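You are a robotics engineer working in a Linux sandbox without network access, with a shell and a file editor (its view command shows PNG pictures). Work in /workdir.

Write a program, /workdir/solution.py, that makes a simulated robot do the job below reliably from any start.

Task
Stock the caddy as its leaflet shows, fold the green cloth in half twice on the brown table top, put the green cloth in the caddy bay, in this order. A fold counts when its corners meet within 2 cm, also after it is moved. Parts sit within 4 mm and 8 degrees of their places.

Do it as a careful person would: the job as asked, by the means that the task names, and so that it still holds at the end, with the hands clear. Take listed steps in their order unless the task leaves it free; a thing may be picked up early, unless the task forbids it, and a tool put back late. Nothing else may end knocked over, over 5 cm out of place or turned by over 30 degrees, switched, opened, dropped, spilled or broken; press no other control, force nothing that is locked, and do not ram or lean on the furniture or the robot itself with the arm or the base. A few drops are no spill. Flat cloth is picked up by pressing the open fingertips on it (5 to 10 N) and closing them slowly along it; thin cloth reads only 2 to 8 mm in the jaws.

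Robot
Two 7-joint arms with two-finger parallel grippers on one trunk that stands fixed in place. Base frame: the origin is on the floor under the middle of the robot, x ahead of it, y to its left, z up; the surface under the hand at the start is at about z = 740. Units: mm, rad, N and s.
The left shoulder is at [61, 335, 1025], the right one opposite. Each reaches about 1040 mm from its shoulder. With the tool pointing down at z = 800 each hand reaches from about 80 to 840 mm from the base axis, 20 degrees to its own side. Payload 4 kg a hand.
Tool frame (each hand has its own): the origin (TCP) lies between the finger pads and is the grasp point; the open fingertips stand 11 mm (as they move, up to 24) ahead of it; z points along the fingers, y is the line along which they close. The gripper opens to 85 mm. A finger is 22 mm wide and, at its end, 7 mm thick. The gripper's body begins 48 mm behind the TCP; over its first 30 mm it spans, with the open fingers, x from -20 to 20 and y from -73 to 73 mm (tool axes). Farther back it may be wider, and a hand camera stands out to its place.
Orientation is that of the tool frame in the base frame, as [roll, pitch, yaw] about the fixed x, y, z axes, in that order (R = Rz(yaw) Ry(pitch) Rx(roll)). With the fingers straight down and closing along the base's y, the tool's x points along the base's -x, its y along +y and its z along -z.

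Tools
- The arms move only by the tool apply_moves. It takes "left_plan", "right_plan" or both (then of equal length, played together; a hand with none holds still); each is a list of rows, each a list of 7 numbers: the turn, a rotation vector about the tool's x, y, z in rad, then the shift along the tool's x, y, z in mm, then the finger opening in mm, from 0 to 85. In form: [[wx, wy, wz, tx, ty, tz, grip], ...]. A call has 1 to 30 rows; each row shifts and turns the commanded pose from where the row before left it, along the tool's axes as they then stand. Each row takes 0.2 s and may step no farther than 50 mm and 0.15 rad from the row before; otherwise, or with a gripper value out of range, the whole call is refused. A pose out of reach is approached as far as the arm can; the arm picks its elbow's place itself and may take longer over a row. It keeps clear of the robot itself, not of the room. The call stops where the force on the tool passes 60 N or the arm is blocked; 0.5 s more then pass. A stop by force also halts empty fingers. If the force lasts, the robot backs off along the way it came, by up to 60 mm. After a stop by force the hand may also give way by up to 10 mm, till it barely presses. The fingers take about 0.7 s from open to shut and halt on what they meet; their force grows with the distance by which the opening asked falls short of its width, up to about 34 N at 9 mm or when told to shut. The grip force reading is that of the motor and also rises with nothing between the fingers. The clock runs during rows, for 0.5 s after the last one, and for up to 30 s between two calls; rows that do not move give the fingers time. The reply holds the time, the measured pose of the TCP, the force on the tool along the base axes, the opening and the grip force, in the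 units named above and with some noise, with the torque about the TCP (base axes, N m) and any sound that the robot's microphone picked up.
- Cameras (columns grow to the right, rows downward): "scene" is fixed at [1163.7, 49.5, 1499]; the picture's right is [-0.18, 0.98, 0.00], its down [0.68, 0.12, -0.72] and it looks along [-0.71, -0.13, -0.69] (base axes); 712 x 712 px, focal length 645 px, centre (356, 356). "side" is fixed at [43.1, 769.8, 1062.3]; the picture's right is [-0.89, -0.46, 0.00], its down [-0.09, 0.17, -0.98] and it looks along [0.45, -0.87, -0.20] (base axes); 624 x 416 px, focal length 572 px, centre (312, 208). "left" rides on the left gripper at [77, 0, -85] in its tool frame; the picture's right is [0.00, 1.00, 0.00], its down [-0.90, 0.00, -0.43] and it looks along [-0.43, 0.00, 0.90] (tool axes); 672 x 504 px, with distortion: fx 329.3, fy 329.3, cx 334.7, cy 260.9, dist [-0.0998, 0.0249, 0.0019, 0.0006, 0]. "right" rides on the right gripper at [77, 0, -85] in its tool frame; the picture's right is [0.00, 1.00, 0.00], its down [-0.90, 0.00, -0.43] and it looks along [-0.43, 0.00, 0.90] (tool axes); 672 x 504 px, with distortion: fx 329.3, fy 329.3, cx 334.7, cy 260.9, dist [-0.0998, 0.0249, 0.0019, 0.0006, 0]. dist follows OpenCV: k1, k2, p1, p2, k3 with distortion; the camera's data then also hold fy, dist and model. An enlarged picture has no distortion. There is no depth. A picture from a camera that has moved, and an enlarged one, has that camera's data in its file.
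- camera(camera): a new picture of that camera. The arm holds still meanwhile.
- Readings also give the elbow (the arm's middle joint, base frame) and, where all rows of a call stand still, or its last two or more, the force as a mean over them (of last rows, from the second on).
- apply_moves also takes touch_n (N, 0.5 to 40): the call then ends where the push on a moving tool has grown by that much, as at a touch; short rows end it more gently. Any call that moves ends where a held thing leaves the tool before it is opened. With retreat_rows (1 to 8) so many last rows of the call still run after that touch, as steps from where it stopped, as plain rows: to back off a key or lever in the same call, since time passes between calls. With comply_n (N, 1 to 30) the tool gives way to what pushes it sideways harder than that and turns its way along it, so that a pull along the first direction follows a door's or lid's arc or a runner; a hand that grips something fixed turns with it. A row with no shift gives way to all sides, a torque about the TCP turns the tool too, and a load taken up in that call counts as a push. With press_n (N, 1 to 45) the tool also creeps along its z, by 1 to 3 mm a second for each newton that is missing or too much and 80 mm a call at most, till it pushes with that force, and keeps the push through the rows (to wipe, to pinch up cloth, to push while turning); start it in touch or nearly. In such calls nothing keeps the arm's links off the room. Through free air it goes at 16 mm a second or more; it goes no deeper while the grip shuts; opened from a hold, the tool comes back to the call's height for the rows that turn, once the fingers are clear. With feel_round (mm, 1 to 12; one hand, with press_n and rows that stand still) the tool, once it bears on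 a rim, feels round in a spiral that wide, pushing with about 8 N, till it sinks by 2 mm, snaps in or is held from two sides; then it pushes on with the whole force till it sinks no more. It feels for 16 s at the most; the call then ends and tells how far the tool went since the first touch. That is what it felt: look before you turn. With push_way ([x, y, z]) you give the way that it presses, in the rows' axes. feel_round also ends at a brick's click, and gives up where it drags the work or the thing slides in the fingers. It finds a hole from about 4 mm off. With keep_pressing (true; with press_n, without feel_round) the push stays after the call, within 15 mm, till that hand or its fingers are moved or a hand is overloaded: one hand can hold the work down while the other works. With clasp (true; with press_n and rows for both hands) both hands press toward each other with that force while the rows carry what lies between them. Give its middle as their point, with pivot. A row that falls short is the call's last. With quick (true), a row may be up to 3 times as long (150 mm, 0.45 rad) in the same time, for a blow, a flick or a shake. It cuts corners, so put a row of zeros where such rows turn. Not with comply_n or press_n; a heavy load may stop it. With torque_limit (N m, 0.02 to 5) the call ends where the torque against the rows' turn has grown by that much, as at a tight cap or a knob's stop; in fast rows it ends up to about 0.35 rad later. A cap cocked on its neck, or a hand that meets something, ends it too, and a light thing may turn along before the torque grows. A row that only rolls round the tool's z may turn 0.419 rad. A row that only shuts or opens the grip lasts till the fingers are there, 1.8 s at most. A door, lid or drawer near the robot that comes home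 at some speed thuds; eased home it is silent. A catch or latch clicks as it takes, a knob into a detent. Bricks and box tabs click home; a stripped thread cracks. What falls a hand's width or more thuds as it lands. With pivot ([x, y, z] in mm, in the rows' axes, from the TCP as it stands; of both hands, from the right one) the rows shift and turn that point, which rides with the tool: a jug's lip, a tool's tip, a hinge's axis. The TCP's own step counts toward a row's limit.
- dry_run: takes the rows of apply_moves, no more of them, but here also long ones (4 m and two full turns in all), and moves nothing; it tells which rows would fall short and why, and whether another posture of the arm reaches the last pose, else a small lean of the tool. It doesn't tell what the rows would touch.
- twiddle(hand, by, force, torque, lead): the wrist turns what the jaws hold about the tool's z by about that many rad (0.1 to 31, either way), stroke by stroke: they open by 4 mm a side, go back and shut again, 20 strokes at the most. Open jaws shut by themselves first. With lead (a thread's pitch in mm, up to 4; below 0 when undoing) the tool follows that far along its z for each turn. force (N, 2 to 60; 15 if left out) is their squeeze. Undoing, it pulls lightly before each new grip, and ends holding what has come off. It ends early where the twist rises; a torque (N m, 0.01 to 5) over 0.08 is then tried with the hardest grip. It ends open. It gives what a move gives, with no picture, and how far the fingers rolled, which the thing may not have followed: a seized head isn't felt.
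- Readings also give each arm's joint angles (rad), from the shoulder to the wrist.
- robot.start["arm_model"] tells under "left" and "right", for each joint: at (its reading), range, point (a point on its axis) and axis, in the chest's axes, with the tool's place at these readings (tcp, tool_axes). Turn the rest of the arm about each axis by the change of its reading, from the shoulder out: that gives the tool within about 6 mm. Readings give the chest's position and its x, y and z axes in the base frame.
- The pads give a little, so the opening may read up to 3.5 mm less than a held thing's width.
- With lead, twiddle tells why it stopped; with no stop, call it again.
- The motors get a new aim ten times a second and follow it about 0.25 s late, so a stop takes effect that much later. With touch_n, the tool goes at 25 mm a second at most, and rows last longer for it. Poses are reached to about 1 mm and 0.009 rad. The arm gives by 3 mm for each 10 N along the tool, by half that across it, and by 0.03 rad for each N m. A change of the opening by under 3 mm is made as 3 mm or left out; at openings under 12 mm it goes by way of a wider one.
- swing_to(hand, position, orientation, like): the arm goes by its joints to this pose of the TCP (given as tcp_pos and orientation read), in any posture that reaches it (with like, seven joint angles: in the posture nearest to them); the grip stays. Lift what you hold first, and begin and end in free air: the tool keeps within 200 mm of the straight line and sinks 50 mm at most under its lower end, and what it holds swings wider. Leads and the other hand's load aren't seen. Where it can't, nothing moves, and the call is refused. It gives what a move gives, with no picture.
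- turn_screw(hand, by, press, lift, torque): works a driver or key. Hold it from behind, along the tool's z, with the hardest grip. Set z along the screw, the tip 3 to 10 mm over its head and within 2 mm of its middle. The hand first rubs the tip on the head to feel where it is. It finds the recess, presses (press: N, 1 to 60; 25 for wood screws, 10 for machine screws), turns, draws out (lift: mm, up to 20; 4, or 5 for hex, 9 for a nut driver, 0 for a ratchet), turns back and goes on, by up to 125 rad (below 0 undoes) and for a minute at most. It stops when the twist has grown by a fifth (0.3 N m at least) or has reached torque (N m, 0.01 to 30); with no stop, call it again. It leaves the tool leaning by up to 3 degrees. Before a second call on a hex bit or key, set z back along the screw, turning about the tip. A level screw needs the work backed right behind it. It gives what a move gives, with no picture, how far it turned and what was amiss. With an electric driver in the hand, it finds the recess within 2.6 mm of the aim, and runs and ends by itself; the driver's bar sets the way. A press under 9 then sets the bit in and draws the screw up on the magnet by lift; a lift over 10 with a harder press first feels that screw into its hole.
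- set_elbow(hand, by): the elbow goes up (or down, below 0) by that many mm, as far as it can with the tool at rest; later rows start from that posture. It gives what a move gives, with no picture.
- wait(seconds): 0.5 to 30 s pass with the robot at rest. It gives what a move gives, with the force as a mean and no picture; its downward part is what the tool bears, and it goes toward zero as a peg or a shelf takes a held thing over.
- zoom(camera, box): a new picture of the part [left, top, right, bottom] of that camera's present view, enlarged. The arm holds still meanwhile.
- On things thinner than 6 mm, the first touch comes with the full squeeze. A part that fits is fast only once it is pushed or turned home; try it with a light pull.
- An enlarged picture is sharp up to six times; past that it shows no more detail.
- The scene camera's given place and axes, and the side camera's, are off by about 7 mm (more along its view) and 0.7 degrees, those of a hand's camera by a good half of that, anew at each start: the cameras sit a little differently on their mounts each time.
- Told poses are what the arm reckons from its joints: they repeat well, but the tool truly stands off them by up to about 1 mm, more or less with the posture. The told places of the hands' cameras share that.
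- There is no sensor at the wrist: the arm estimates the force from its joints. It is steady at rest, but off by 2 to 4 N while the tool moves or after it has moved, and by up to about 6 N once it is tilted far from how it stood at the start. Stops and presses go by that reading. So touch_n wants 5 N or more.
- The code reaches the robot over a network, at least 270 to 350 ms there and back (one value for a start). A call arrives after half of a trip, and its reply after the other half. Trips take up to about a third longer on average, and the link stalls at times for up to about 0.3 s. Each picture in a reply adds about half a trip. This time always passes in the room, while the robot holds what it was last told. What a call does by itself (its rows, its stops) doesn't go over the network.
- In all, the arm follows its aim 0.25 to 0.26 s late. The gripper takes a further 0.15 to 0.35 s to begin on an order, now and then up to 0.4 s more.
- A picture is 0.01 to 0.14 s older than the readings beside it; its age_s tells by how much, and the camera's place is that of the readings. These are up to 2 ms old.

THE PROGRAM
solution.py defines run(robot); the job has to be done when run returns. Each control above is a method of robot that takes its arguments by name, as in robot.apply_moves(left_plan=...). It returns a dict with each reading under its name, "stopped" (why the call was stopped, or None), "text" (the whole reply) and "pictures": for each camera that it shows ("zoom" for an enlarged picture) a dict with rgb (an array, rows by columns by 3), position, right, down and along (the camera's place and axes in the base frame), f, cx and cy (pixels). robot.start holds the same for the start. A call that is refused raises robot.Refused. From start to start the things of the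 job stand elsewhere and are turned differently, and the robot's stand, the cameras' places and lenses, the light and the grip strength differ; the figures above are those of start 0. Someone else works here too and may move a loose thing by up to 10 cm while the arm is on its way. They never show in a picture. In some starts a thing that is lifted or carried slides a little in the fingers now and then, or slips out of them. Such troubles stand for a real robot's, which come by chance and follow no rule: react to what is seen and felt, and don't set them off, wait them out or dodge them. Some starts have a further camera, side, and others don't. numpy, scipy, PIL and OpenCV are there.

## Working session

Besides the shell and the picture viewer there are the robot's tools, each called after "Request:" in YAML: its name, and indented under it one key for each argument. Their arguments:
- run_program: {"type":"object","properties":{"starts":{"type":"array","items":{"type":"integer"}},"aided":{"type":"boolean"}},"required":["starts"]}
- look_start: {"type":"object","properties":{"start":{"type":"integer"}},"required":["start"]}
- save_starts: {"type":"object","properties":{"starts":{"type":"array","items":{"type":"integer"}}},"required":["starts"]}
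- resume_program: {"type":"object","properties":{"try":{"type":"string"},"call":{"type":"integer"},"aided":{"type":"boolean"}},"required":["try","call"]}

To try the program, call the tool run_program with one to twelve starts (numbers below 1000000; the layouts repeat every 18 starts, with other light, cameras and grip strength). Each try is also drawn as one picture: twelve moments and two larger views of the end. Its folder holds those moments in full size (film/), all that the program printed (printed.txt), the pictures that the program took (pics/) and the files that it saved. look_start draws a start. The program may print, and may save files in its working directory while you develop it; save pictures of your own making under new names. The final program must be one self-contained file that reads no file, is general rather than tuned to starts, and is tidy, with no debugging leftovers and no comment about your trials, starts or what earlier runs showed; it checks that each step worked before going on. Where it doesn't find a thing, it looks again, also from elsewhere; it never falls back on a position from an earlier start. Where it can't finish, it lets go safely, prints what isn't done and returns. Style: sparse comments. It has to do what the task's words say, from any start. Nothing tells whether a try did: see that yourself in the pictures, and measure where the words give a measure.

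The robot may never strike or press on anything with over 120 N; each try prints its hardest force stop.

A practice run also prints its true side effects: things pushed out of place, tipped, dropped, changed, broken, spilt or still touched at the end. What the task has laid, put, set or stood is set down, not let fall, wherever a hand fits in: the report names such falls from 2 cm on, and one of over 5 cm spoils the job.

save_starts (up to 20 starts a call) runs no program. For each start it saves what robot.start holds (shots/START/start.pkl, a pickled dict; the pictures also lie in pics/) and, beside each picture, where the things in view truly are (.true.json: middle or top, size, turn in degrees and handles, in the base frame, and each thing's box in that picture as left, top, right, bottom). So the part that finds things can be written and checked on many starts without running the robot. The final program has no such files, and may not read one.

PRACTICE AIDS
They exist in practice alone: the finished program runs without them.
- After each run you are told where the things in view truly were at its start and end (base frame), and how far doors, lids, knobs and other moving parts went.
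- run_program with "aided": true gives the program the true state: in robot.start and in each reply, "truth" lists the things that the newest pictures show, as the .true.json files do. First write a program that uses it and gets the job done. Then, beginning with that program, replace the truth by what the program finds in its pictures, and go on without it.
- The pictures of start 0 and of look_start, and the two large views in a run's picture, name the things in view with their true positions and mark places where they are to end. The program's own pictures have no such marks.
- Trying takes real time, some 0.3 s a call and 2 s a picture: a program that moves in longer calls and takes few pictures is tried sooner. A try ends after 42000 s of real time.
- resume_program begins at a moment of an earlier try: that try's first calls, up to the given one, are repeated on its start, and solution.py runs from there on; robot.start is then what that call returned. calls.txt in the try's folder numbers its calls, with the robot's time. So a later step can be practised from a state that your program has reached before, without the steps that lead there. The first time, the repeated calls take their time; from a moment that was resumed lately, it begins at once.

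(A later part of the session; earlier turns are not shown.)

View /workdir/dev/c.png

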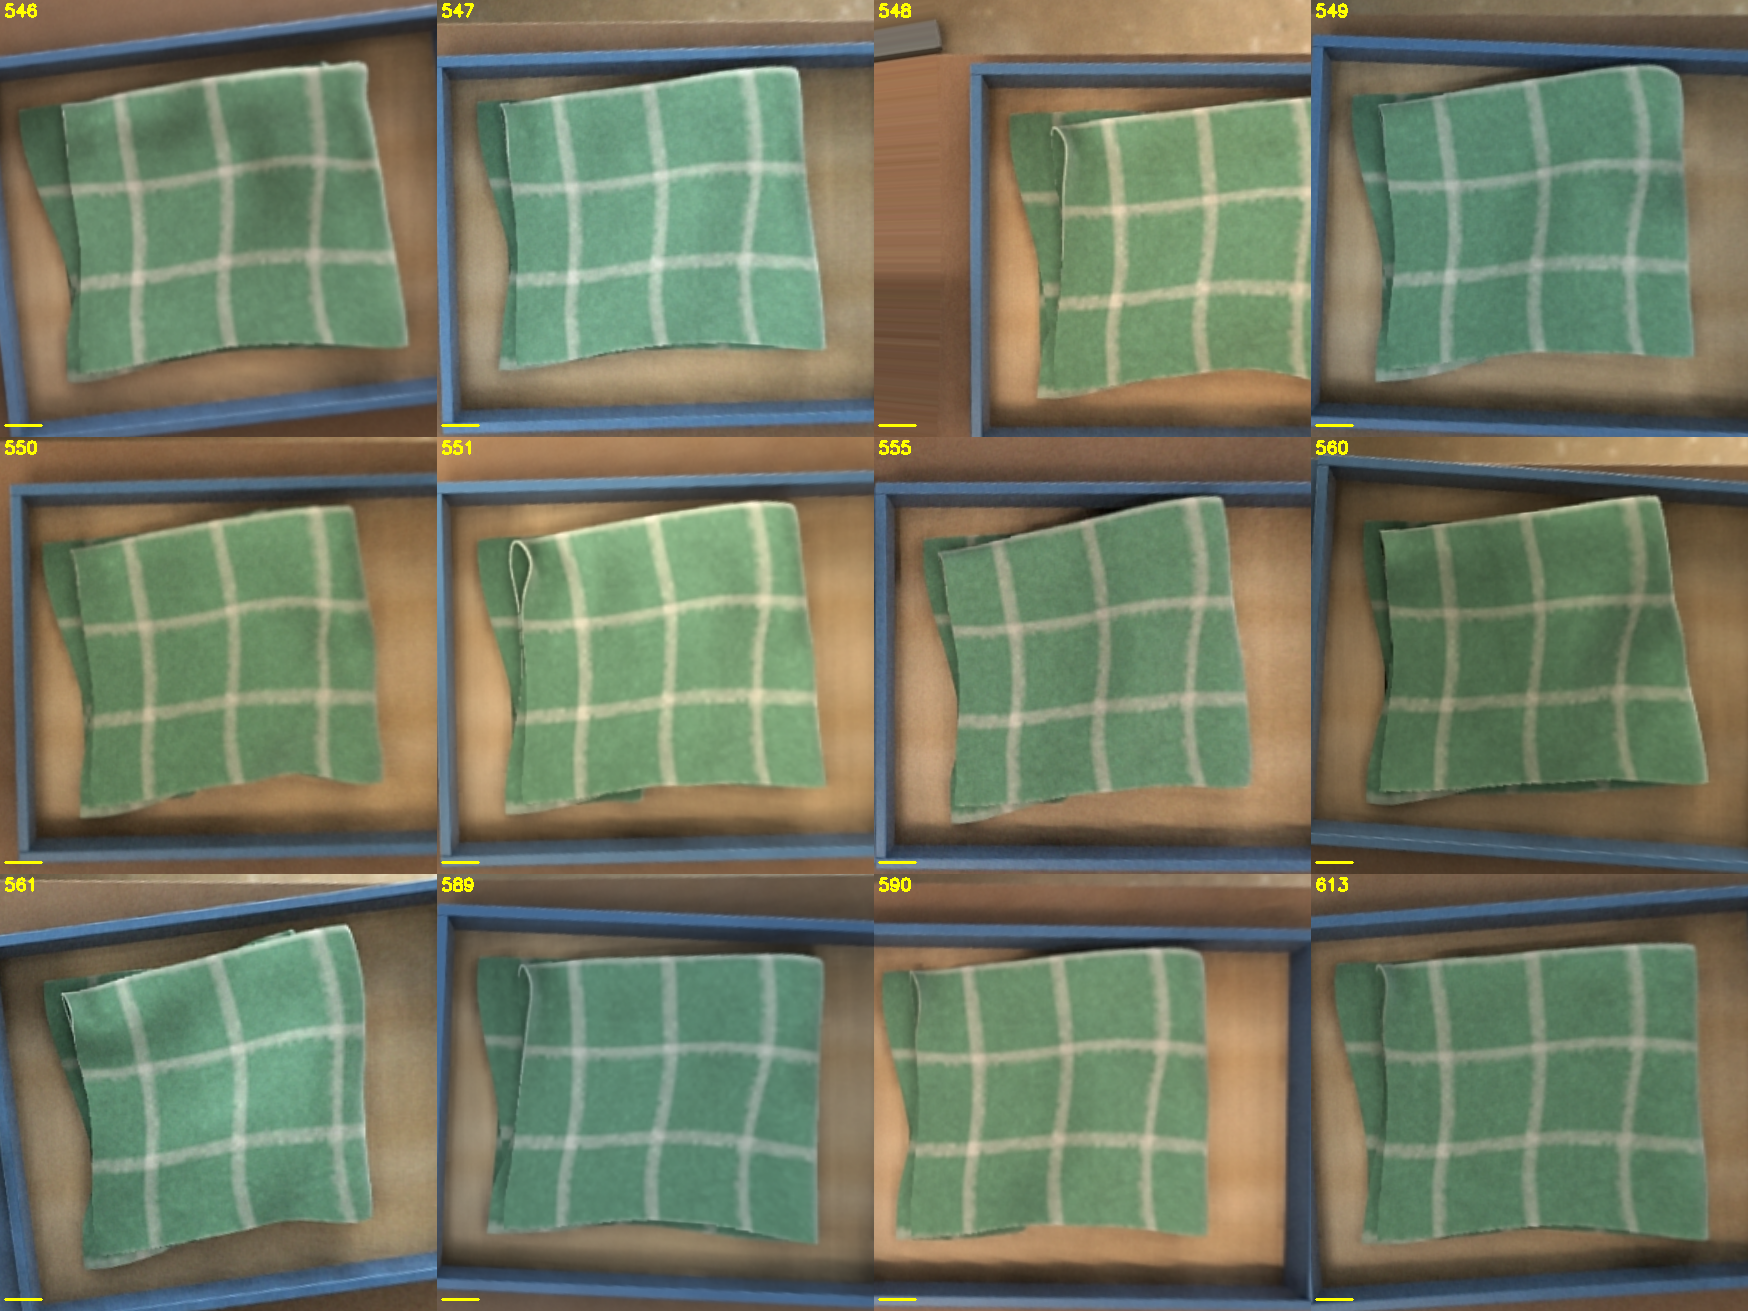

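View /workdir/dev/b.png

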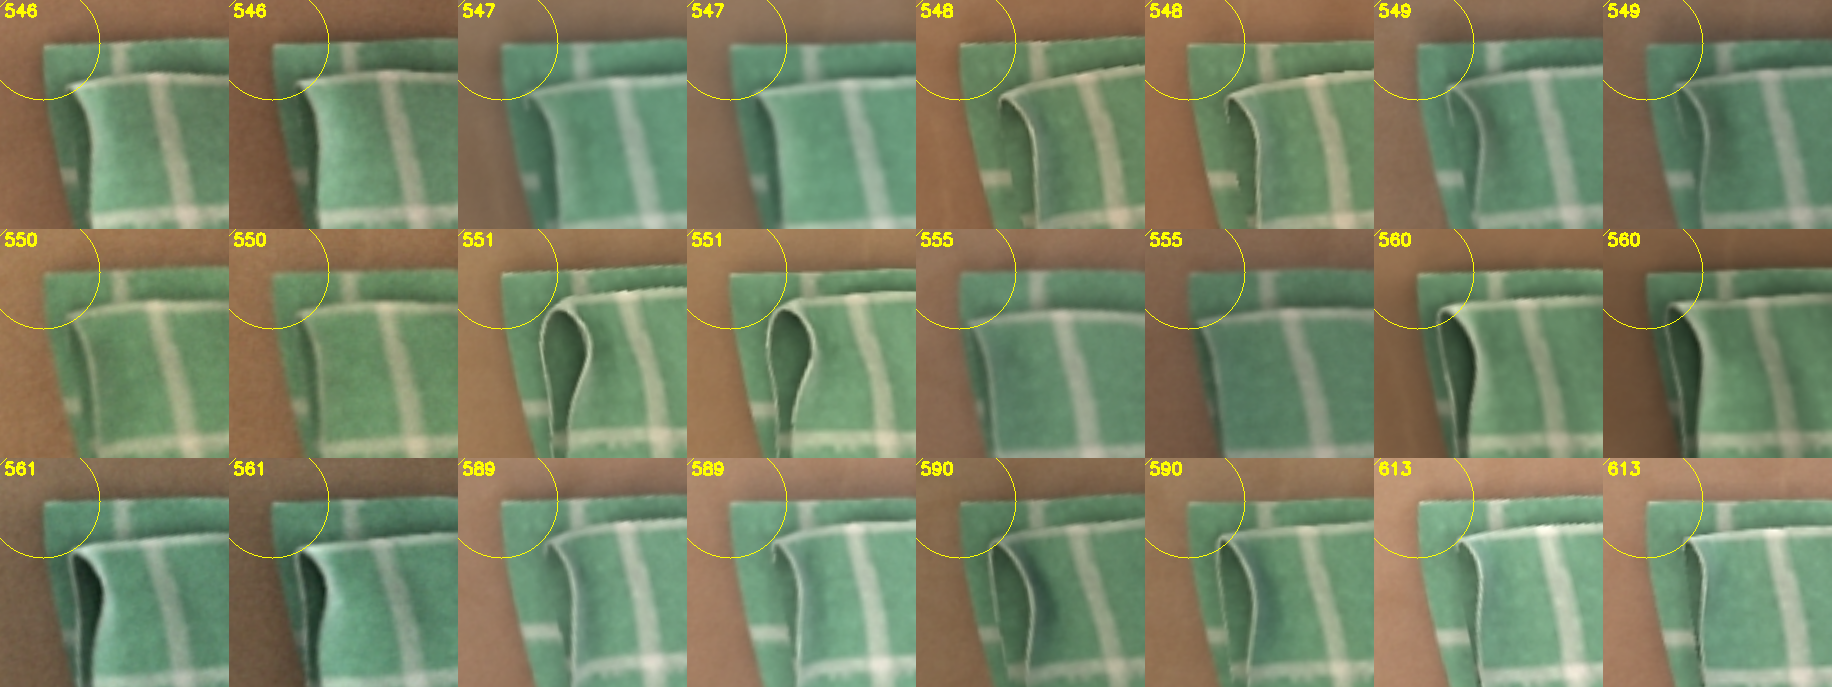

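```bash
cd /workdir; cmp solution.py dev/final_062.py && echo same; wc -l solution.py; ls; ls src
```

```text
same
1569 solution.py
__pycache__
dev
pics
runs
shots
solution.py
src
start0
a_head.py
b_view.py
c_caddy.py
d_parts.py
d_sheet.py
e_arm.py
f_stock.py
g_fold.py
h_main.py
```

```bash
cd /workdir; cat solution.py | sed -n 1,520p
```

```text
"""Stocks the caddy, folds the green cloth twice and lays it in the caddy's bay."""
from contextlib import suppress
from functools import partial
from itertools import product

import cv2
import numpy as np
from scipy.ndimage import maximum_filter1d
from scipy.optimize import least_squares
from scipy.spatial.transform import Rotation

X, Y, Z = np.eye(3)
TABLE = 740.0
HANDS = ('left', 'right')


class Failed(Exception):
    """The job cannot go on."""


class Mishap(Failed):
    """A step went wrong, and may be tried again."""


def at(p, z):
    return np.array([p[0], p[1], z], float)


def unit(v):
    return v / np.linalg.norm(v)


def dist(p, q):
    return float(np.hypot(p[0] - q[0], p[1] - q[1]))


def heading(angle):
    return np.array([np.cos(angle), np.sin(angle), 0.0])


def angle_of(v):
    return float(np.arctan2(v[1], v[0]))


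def wrap(angle, period=2 * np.pi):
    return (angle + period / 2) % period - period / 2


def rotation(vector):
    return cv2.Rodrigues(np.array(vector, float))[0]


def ring(n):
    a = np.arange(n) * 2 * np.pi / n
    return np.c_[np.cos(a), np.sin(a), 0 * a]


def tip_reach(grip):
    """How far the fingertips stand ahead of the TCP at this opening."""
    return float(np.interp(grip, [0, 15, 30, 40, 50, 55, 71, 85], [24, 23.9, 23.3, 22.1, 20.6, 19.8, 15.8, 11]))


# ---------------------------------------------------------------- pictures

# Colours, told by log(red / green), log(blue / green) and the log of the brightness against the picture's median.
TONES = {
    'red': lambda a, b, light: (a + b > 0.24) & (a > 0.4),
    'yellow': lambda a, b, light: (2 * a + b < -0.18) & (a > -0.08) & (b < -0.22),
    'grey': lambda a, b, light: (b - a > -0.3) & (b - a < 0.2) & (b > -0.2) & (a > -0.13) & (light < 0.05),
    'blue': lambda a, b, light: (b - a > 0.27) & (b > 0.08),
    'green': lambda a, b, light: (a < -0.04) & (a + b < -0.17),
}
CONTRASTS = {'red': (1, -1.75, 0.75), 'yellow': (-0.6, 1.5, -1), 'grey': (-1, 0, 1), 'blue': (-1, 0, 1)}
MOUNT_SPREAD = np.array([3, 3, 7, 0.005, 0.005, 0.005])


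class View:
    """A picture with its camera. `mount` is the camera's shift and turn from its told place."""

    def __init__(self, picture, mount=None, grip=None):
        self.rgb = picture['rgb'].astype(np.float32)
        self.told = np.array(picture['position'], float)
        self.axes = np.array([picture['right'], picture['down'], picture['along']], float).T
        self.focal = np.array([picture['f'], picture.get('fy', picture['f'])], float)
        self.centre = np.array([picture['cx'], picture['cy']], float)
        self.lens = np.array(picture.get('dist', np.zeros(5)), float)
        self.mount = np.zeros(6) if mount is None else mount
        self.clear = np.pad(np.ones(np.subtract(self.rgb.shape[:2], 4), bool), 2)
        if grip is not None:
            self.clear &= ~self.fingers(grip)
        r, g, b = np.log(cv2.GaussianBlur(self.rgb, (0, 0), 0.8) + 4).transpose(2, 0, 1)
        self.hues, self.shades, self.tones = (r - g, b - g, g - np.median(g)), 40 * np.log(self.rgb + 10), {}

    def pose(self, mount=None):
        mount = self.mount if mount is None else mount
        return self.told + self.axes @ mount[:3], self.axes @ rotation(mount[3:])

    @property
    def eye(self):
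        return self.pose()[0]

    def local(self, points):
        eye, axes = self.pose()
        return (np.asarray(points, float) - eye) @ axes

    def project(self, points):
        d = self.local(points)
        depth = np.maximum(d[..., 2], 1.0)
        x, y = d[..., 0] / depth, d[..., 1] / depth
        k1, k2, p1, p2, k3 = self.lens
        r = np.minimum(x * x + y * y, 3.0)
        x, y = x * k + 2 * p1 * x * y + p2 * (r + 2 * x * x), y * k + p1 * (r + 2 * y * y) + 2 * p2 * x * y
        return np.stack([x, y], -1) * self.focal + self.centre

    def ray(self, pixel):
        """The point one unit ahead of the camera, in its frame, that this pixel shows."""
        matrix = np.array([[self.focal[0], 0, self.centre[0]], [0, self.focal[1], self.centre[1]], [0, 0, 1]])
        return np.append(cv2.undistortPoints(np.array([[pixel]], float), matrix, self.lens), 1.0)

    def sample(self, points, image=None):
        """The picture's values at a two-dimensional array of points."""
        uv = np.clip(self.project(points) - 0.5, -9, 9999).astype(np.float32)
        return cv2.remap(self.rgb if image is None else image, uv, None, cv2.INTER_LINEAR,
                         borderMode=cv2.BORDER_REPLICATE)

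    def fingers(self, grip):
        """Mask of the pixels in which a hand camera sees the fingers, with some margin."""
        v, u = np.indices(self.rgb.shape[:2])
        right, down = (u - self.centre[0]) / self.focal[0], (v - self.centre[1]) / self.focal[1]
        right, down = (1 - self.lens[0] * (right ** 2 + down ** 2)) * np.array([right, down])
        inward, mask = np.maximum(0.902 * down + 0.431, 1e-6), False
        for gap in (64, 77, 90):
            y, z = abs(right) * gap / inward, (0.902 - 0.431 * down) * gap / inward - 85
            outer = grip / 2 + np.interp(z, [-45, -38, -10, 10], [70, 44, 30, 19])
            mask = mask | (z < tip_reach(grip) + 3) & (y > grip / 2 - 4) & (y < outer)
        return mask

    def shows(self, points):
        """Which points lie in the picture and not behind the hand's own fingers."""
        uv = np.clip(np.nan_to_num(self.project(points)), 0, np.subtract(self.clear.shape[::-1], 1)).astype(int)
        return self.clear[uv[..., 1], uv[..., 0]]

    def hull(self, points):
        return cv2.convexHull(self.project(points).astype(np.float32))

    def hidden(self, points, covers):
        """Which points fall within the picture of one of these convex bodies, each given by points."""
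        hulls = [self.hull(cover) for cover in covers if self.local(cover)[:, 2].min() > 40]
        return np.array([any(cv2.pointPolygonTest(hull, tuple(pixel), False) > 0 for hull in hulls)
                         for pixel in self.project(points)])

    def lift(self, local, z, mount=None):
        """Where the rays through points in the camera's frame meet the height z."""
        eye, axes = self.pose(mount)
        rays = local @ axes.T
        return eye + rays * ((z - eye[2]) / rays[..., 2])[..., None]

    def tone(self, name):
        """Mask of the pixels that have the named colour."""
        if name not in self.tones:
            self.tones[name] = TONES[name](*self.hues).astype(np.float32)
        return self.tones[name]

    def contrast(self, name):
        """A grey picture in which the named colour is bright against what surrounds it."""
        return self.rgb @ np.array(CONTRASTS[name], np.float32)

    def edges(self, points, normals, image, reach, least):
        """Finds along each normal where a grey `image` falls, or a colour one changes, most steeply.

        Gives the hits and which of them are sound."""
        def fall(a, b):
            return a - b if image.ndim == 2 else np.linalg.norm(a - b, axis=-1)

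        steps = np.linspace(-reach, reach, 41)
        line = points[:, None] + steps[:, None] * normals[:, None]
        values = cv2.GaussianBlur(self.sample(line, image), (9, 1), 1.6)
        slope = fall(values[:, :-2], values[:, 2:])
        best = np.clip(np.argmax(slope, 1), 1, 37)
        rows = np.arange(len(points))
        before, peak, after = (slope[rows, best + k] for k in (-1, 0, 1))
        nudge = np.clip((after - before) / (2 * np.maximum(2 * peak - before - after, 1e-6)), -1, 1)
        hits = points + ((best + nudge - 19) * reach / 20)[:, None] * normals
        drop = fall(values[rows, np.maximum(best - 7, 0)], values[rows, np.minimum(best + 9, 40)])
        return hits, (drop > least) & (best > 1) & (best < 37) & self.shows(hits)


def grid(low, high, pitch, z):
    """Points of a level grid, indexed [x, y]."""
    x, y = np.meshgrid(np.arange(low[0], high[0], pitch), np.arange(low[1], high[1], pitch), indexing='ij')
    return np.stack([x, y, np.full(x.shape, float(z))], -1)


# ---------------------------------------------------------------- the caddy

class Caddy:
    """The caddy's place. Its own x runs from the block with the holes toward the bay."""
    HALF = (162.5, 100.0)
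    BAY = (-86.8, 157.0, 94.4)
    FLOOR, BLOCK, RIM, PEG_TOP = 746.0, 762.0, 770.0, 807.0
    HOLES = ((-127.6, 60.1, 24.4), (-127.6, -62.0, 15.5))
    PEG = (-127.3, -6.0)

    def __init__(self, x, y, turn):
        self.pose = np.array([x, y, turn], float)
        self.centre = np.array([x, y, 0.0])
        self.axes = rotation([0, 0, turn])

    def point(self, x, y, z):
        return self.centre + self.axes @ [x, y, z]

    def own(self, points):
        return (np.asarray(points) - self.centre) @ self.axes

    @property
    def bay(self):
        return self.point((self.BAY[0] + self.BAY[1]) / 2, 0, self.FLOOR)

    def outside(self, points):
        return (abs(self.own(points)[..., :2]) - self.HALF).max(-1)

    def raised(self, points):
        """Which points lie over the walls or the block."""
        outside = self.outside(points)
        return (outside < 4) & ((outside > -11) | (self.own(points)[..., 0] < self.BAY[0]))

    def floor(self, point, radius):
        """The height of what bears a round thing at this place."""
        if self.outside(point) > 0:
            return TABLE
        own = self.own(point)
        sunk = own[0] > self.BAY[0] or any(dist(own, hole) < hole[2] - radius + 5 for hole in self.HOLES)
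        return self.FLOOR if sunk else self.BLOCK

    def outline(self, view):
        """Points on the border of the blue paint as the camera sees it, with their outward normals."""
        (length, width), (near, far, inner) = self.HALF, self.BAY
        sides = [((-length, -85), (-length, 85), (-1, 0), self.BLOCK), ((length, -85), (length, 85), (1, 0), self.RIM),
                 ((near, -70), (near, 70), (1, 0), self.RIM), ((far, -70), (far, 70), (-1, 0), self.RIM)]
        for s in (1, -1):
            sides += [((-75, s * width), (150, s * width), (0, s), self.RIM),
                      ((-155, s * width), (-105, s * width), (0, s), self.BLOCK),
                      ((-65, s * inner), (135, s * inner), (0, -s), self.RIM)]
        rows = [[*p, *n, top, self.FLOOR] for a, b, n, top in sides for p in np.linspace(a, b, 12)]
        rows += [[x + r * n[0], y + r * n[1], -n[0], -n[1], self.BLOCK, self.BLOCK]
                 for x, y, r in self.HOLES for n in ring(32)]
        rows = np.array(rows)
        points, normals = rows[:, :2] @ self.axes.T[:2] + self.centre, rows[:, 2:4] @ self.axes.T[:2]
        facing = ((view.told - points) * normals).sum(1) > 0
        points[:, 2] = np.where(facing, rows[:, 5], rows[:, 4])
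        return points + normals * view.local(points)[:, 2:] * 0.2 / view.focal[0], normals


def spot_caddy(views):
    """Matches the caddy's plan against the blue in the pictures."""
    cells = grid((200, -750), (1050, 600), 4, 764)
    blue = sum(v.sample(cells, v.tone('blue')) * v.shows(cells) for v in views).astype(np.float32)
    patch = grid((-216, -216), (217, 217), 4, 0)
    best = (0, None)
    for turn in np.arange(0, 2 * np.pi, 0.06):
        trial = Caddy(0, 0, turn)
        paint = trial.raised(patch)
        kernel = paint - 0.6 * (~paint & (trial.outside(patch) < 22))
        score = cv2.filter2D(blue, -1, (kernel / paint.sum()).astype(np.float32), borderType=cv2.BORDER_CONSTANT)
        k = np.unravel_index(np.argmax(score), score.shape)
        if score[k] > best[0]:
            best = (score[k], Caddy(*cells[k][:2], turn))
    return best[1] if best[0] > 0.3 else None


def fit_caddy(caddy, views, reaches, mount=None, covers=()):
    """Snaps the caddy to the pictures' edges, and with it the camera's `mount` if given. None if it won't fit."""
    free = 3 if mount is None else 9
    images = [v.contrast('blue') for v in views]
    for reach in reaches:
        found, expected = [], 0
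        for view, image in zip(views, images):
            points, normals = caddy.outline(view)
            shown = view.shows(points) & ~view.hidden(points, covers)
            hits, sound = view.edges(points, normals, image, reach, 18)
            sound &= shown
            expected += ((normals[shown] @ caddy.axes)[:, :2] ** 2).sum(0)
            found.append((view, view.local(hits[sound]), caddy.own(points[sound]), normals[sound] @ caddy.axes))
        if sum(len(f[1]) for f in found) < 20:
            return None

        def misses(x):
            trial, shift = Caddy(*x[:3]), None if mount is None else x[3:]
            return np.concatenate([((trial.own(v.lift(rays, p[:, 2], shift)) - p) * n).sum(1)
                                   for v, rays, p, n in found] + [x[3:] / MOUNT_SPREAD[:free - 3]] * 4)

        start = caddy.pose if mount is None else np.r_[caddy.pose, mount]
        fit = least_squares(misses, start, loss='cauchy', f_scale=reach / 6,
                            x_scale=np.r_[3, 3, 0.02, MOUNT_SPREAD][:free])
        caddy = Caddy(*fit.x[:3])
        if mount is not None:
            mount[:] = fit.x[3:]
    normals = np.concatenate([f[3] for f in found])
    agreeing = (normals[abs(fit.fun[:len(normals)]) < 1.2, :2] ** 2).sum(0)
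    return caddy if np.all(agreeing > np.maximum(0.55 * expected, 4)) else None


# ---------------------------------------------------------------- the parts

class Part:
    """A round part. Its mark is the cylinder (colour, radius, from and to what height) by which it is seen.

    Its barrel (radius, from and to what height) is the plain cylinder under the mark, if there is one."""

    def __init__(self, name, radius, height, mark, barrel, hold, seat):
        self.name, self.radius, self.height, self.barrel = name, radius, height, barrel
        self.tone, self.mark = mark[0], mark[1:]
        self.mark_middle, self.hold, self.seat = (mark[2] + mark[3]) / 2, hold, seat
        # A mark that is about as long as it is wide tells nothing of the direction.
        self.shows_axis = abs(mark[3] - mark[2] - 2 * mark[1]) > 20
        self.reversible = seat[2] == Caddy.BLOCK
        self.entry = Caddy.PEG_TOP if self.reversible else Caddy.BLOCK
        self.foot, self.axis, self.in_camera, self.seated = None, Z, None, False

    def rims(self, foot, axis, mark=None):
        radius, low, high = mark or self.mark
        a = unit(np.cross(axis, X if abs(axis[0]) < 0.7 else Y))
        rim = radius * ring(48) @ np.array([a, np.cross(axis, a), axis])
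        return np.r_[foot + low * axis + rim, foot + high * axis + rim]

    def body(self, foot, axis, margin=0):
        return self.rims(foot, axis, (self.radius + margin, -margin, self.height + margin))

    @property
    def standing(self):
        return self.axis[2] > 0.96


def leaflet_parts():
    """The parts in the order of the leaflet's steps, each with its seat in the caddy."""
    wide, narrow = ((x, y, Caddy.FLOOR) for x, y, _ in Caddy.HOLES)
    return [Part('filler tub', 24.5, 42, ('red', 24.4, 34.2, 41.7), (23.6, 0.7, 34), 25, wide),
            Part('roller sleeve', 17, 76, ('yellow', 16.7, 1.7, 76.1), None, 44, (*Caddy.PEG, Caddy.BLOCK)),
            Part('stain bottle', 14.5, 66, ('grey', 10.4, 51.3, 66), (14.4, 0.5, 44), 24, narrow)]


def outline_hits(view, part, foot, axis, reach, caddy):
    """Seeks the mark's outline in the picture; given the caddy, all of the part's outline that is not sunk in it.

    Gives how many places were tried, and a row for each hit: eye, tangent plane's normal, rim's radius and height."""
    sight = unit(foot + part.mark_middle * axis - view.eye)
    side = unit(np.cross(axis, sight))
    ways = ring(60) @ np.array([side, np.cross(sight, side), sight])
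    shapes = [part.mark, part.barrel] if caddy and part.barrel else [part.mark]
    tried, rows = 0, []
    for shape in shapes:
        radius, low, high = shape
        normals, heights = ways, np.where(ways @ axis > 0, high, low)
        if shape is part.barrel:
            normals, heights = ways[ways @ axis < 0][::2], heights[ways @ axis < 0][::2]
        if caddy:
            along = np.arange(low + 3, high, 2.5 / max(np.linalg.norm(np.cross(axis, sight)), 0.1))
            normals, heights = np.r_[normals, np.repeat([side, -side], len(along), 0)], np.r_[heights, along, along]
        outward = normals - np.outer(normals @ axis, axis)
        points = foot + np.outer(heights, axis) + radius * outward / np.linalg.norm(outward, axis=1)[:, None]
        # The glossy cap has no steady colour of its own: close by, any edge will do.
        any_edge = shape is part.barrel or part.tone == 'grey' and reach <= 3
        hits, sound = view.edges(points, normals, view.shades if any_edge else view.contrast(part.tone), reach, 7)
        shown = view.shows(points)
        if caddy:
            shown &= ~caddy.raised(points) | (points[:, 2] > Caddy.BLOCK)
        if len(shapes) > 1 and (shape is part.mark) == (axis @ sight > 0):
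            shown &= ~view.hidden(points, [part.rims(foot, axis, shapes[shape is part.mark])])
        normals = np.cross(hits - view.eye, np.cross(normals, sight))
        normals /= np.linalg.norm(normals, axis=1)[:, None]
        tried += shown.sum()
        rows.append(np.c_[np.tile(view.eye, (len(hits), 1)), normals, radius + 0 * heights, heights][sound & shown])
    return tried, np.concatenate(rows)


def fit_part(views, part, placing, spread, reaches, caddy=None):
    """Fits the outline; placing(x) gives (foot, axis). Gives them and the share of the outline that agrees."""
    def misses(x):
        foot, axis = placing(x)
        slant = normals @ axis
        return ((foot - eyes) * normals).sum(1) + heights * slant + radii * np.sqrt(np.maximum(1 - slant ** 2, 0))

    x = np.zeros(len(spread))
    for reach in reaches:
        tried, rows = zip(*(outline_hits(view, part, *placing(x), reach, caddy) for view in views))
        rows = np.concatenate(rows)
        if len(rows) < 12:
            return (*placing(x), 0.0)
        eyes, normals, radii, heights = rows[:, :3], rows[:, 3:6], rows[:, 6], rows[:, 7]
        x = least_squares(lambda x: np.r_[misses(x), x / spread], x, loss='cauchy', f_scale=reach / 5, x_scale=spread).x
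    close = abs(misses(x)) < 0.5 + np.linalg.norm(placing(x)[0] - eyes, axis=1) / 600
    return (*placing(x), close.sum() / max(sum(tried), 24 * len(views)))


def guess_part(view, part, caddy, leaning):
    """Poses (foot, axis) that would explain a blob of the mark's colour: leaning, or else standing or lying."""
    if leaning:
        axes = np.concatenate([np.sin(a) * ring(16) + np.cos(a) * Z for a in (0.35, 0.7, 1.0, 1.3)])
        stances = [(None, z, axes) for z in range(755, 840, 7)]
    else:
        stances = [(level, level + rise, axes) for level in (TABLE, Caddy.FLOOR, Caddy.BLOCK)
                   for rise, axes in ((part.mark_middle, [Z]), (part.radius, ring(36)))]
    masks = [cv2.morphologyEx(view.tone(part.tone).astype(np.uint8), cv2.MORPH_OPEN, np.ones((k, k))) for k in (3, 7)]
    for contour in (c for mask in masks for c in cv2.findContours(mask, cv2.RETR_EXTERNAL, cv2.CHAIN_APPROX_SIMPLE)[0]):
        blob = cv2.convexHull(contour).astype(np.float32) + 0.5
        m = cv2.moments(blob)
        if m['m00'] < 40 or cv2.contourArea(contour) < 0.5 * m['m00']:
            continue
        ray = view.ray([m['m10'] / m['m00'], m['m01'] / m['m00']])
        for level, z, axes in stances:
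            mark = view.lift(ray, z)
            borne = caddy.outside(mark) < 45 if leaning else caddy.floor(mark, part.radius) == level
            if not (borne and 250 < mark[0] < 1050 and abs(mark[1]) < 750 and view.shows(mark)):
                continue
            for axis in axes:
                foot = mark - part.mark_middle * axis
                if leaning and not -4 < foot[2] - part.radius * np.hypot(*axis[:2]) - TABLE < 30:
                    continue
                shape = view.hull(part.rims(foot, axis))
                common = cv2.intersectConvexConvex(shape, blob)[0]
                if common > (0.35 if leaning else 0.5) * (cv2.contourArea(shape) + m['m00'] - common):
                    yield foot, axis


def evidence(view, part, foot, axis):
    """How much more of the mark's colour the picture has inside its silhouette than just round it."""
    shape = view.hull(part.rims(foot, axis))[:, 0] - 0.5
    low = np.maximum(shape.min(0).astype(int) - 12, 0)
    high = np.maximum(shape.max(0).astype(int) + 13, 0)
    window = np.s_[low[1]:high[1], low[0]:high[0]]
    clear, colour = view.clear[window], view.tone(part.tone)[window]
    if not clear.any():
        return 0.0
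    inside = cv2.fillConvexPoly(np.zeros(clear.shape, np.uint8), ((shape - low) * 16).astype(np.int32), 1, shift=4)
    around = clear & (cv2.dilate(inside, np.ones((17, 17))) > cv2.dilate(inside, np.ones((3, 3))))
    inside = clear & (inside > 0)
    if not around.any() or inside.sum() <= 0.4 * cv2.contourArea(shape):
        return 0.0
    return float(colour[inside].mean() - 1.5 * colour[around].mean())


def flanks(view, part, foot, axis):
    """How far the picture has an edge along both sides of the body, from 0 to 1."""
    side = unit(np.cross(axis, foot - view.eye))
    line = foot + np.linspace(0.08, 0.7, 12)[:, None] * part.height * axis
    share = 1.0
    for way in (side, -side):
        points = line[:, None] + (part.radius + np.linspace(-2.4, 2.4, 5))[:, None] * way
        shades = view.sample(points, view.shades)
        step = np.linalg.norm(shades[:, 2:] - shades[:, :-2], axis=-1).max(1)
        share *= np.mean(np.clip((step - 3) / 8, 0, 1) * view.shows(points[:, 2]))
    return float(share)


def spot_part(views, part, caddy):
    """The pose (foot, axis) on which the pictures from different places agree best, or None."""
    def colour(pose):
        scores = sorted(evidence(view, part, *pose) for view in views)
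        return (scores[-1] + 2 * scores[-2]) / 3

    def merit(pose):
        return colour(pose) + np.mean([flanks(view, part, *pose) for view in views])

    def moved(pose, turn, shift=0):
        axis = rotation(turn) @ pose[1]
        return pose[0] + part.mark_middle * (pose[1] - axis) + shift, axis

    def guesses(leaning):
        return [pose for view in views for pose in guess_part(view, part, caddy, leaning)]

    def propped(pose):
        return caddy.raised(part.body(*pose, 2)).any()

    def fitted(start, free):
        freedom = np.ones(6) if free else np.array([1, 1, 0, 0, 0, 1])
        *pose, agree = fit_part(views, part, lambda x: moved(start, (freedom * x)[3:], (freedom * x)[:3]),
                                np.repeat([15, 0.5], 3), (6, 6, 4, 2.5, 1.5), caddy)
        seen_twice = sum(view.shows(pose[0] + part.mark_middle * pose[1]) for view in views) > 1
        return seen_twice * (agree + colour(pose) / 2), pose

    def alike(a, b, angle, gap):
        return a[1] @ b[1] > np.cos(angle) and np.linalg.norm(a[0] - b[0] + part.mark_middle * (a[1] - b[1])) < gap

    stood = [(part.foot, Z)] if part.foot is not None and part.standing and part.foot[2] < TABLE + 1 else []
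    best = max(guesses(False) + stood, key=lambda pose: colour(pose) + 0.06 * pose[1][2], default=None)
    if best and not best[1][2]:
        best = max((moved(best, a * Z) for a in np.radians(range(0, 360, 5))), key=merit)
    if best and colour(best) < 0.45 and merit(best) < 1.0:
        best = None
    if not best or propped(best) or (colour(best) < 0.62 if best[1][2] else merit(best) < 1.2):
        starts = [best] if best else []
        for pose in sorted((pose for pose in guesses(True) if colour(pose) > 0.15), key=merit, reverse=True):
            if len(starts) < 9 and not any(alike(pose, start, 0.35, 15) for start in starts):
                starts.append(pose)
        score, best = fitted(best, False) if best else (0, None)
        rival, leaning = max((fitted(start, True) for start in starts), key=lambda fit: fit[0], default=(0, None))
        if rival > max(score + 0.04, 0.8):
            if not best or (propped(leaning) or rival > score + 0.25) and not alike(best, leaning, 0.2, 7):
                best = leaning
    return moved(best, np.pi * Z) if best and part.reversible and best[1][1] > 0 and best[1][2] < 0.1 else best


# ---------------------------------------------------------------- the cloth

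CLOTH = np.array([305.0, 365.0])


def disc(radius):
    return cv2.getStructuringElement(cv2.MORPH_ELLIPSE, (2 * radius + 1,) * 2)


def largest(mask):
    """The mask's largest patch, without holes."""
    contours = cv2.findContours(mask.astype(np.uint8), cv2.RETR_EXTERNAL, cv2.CHAIN_APPROX_NONE)[0]
    patch = np.zeros(mask.shape, np.uint8)
    return cv2.drawContours(patch, [max(contours, key=cv2.contourArea)], -1, 1, -1) if contours else patch


def spot_cloth(views):
```

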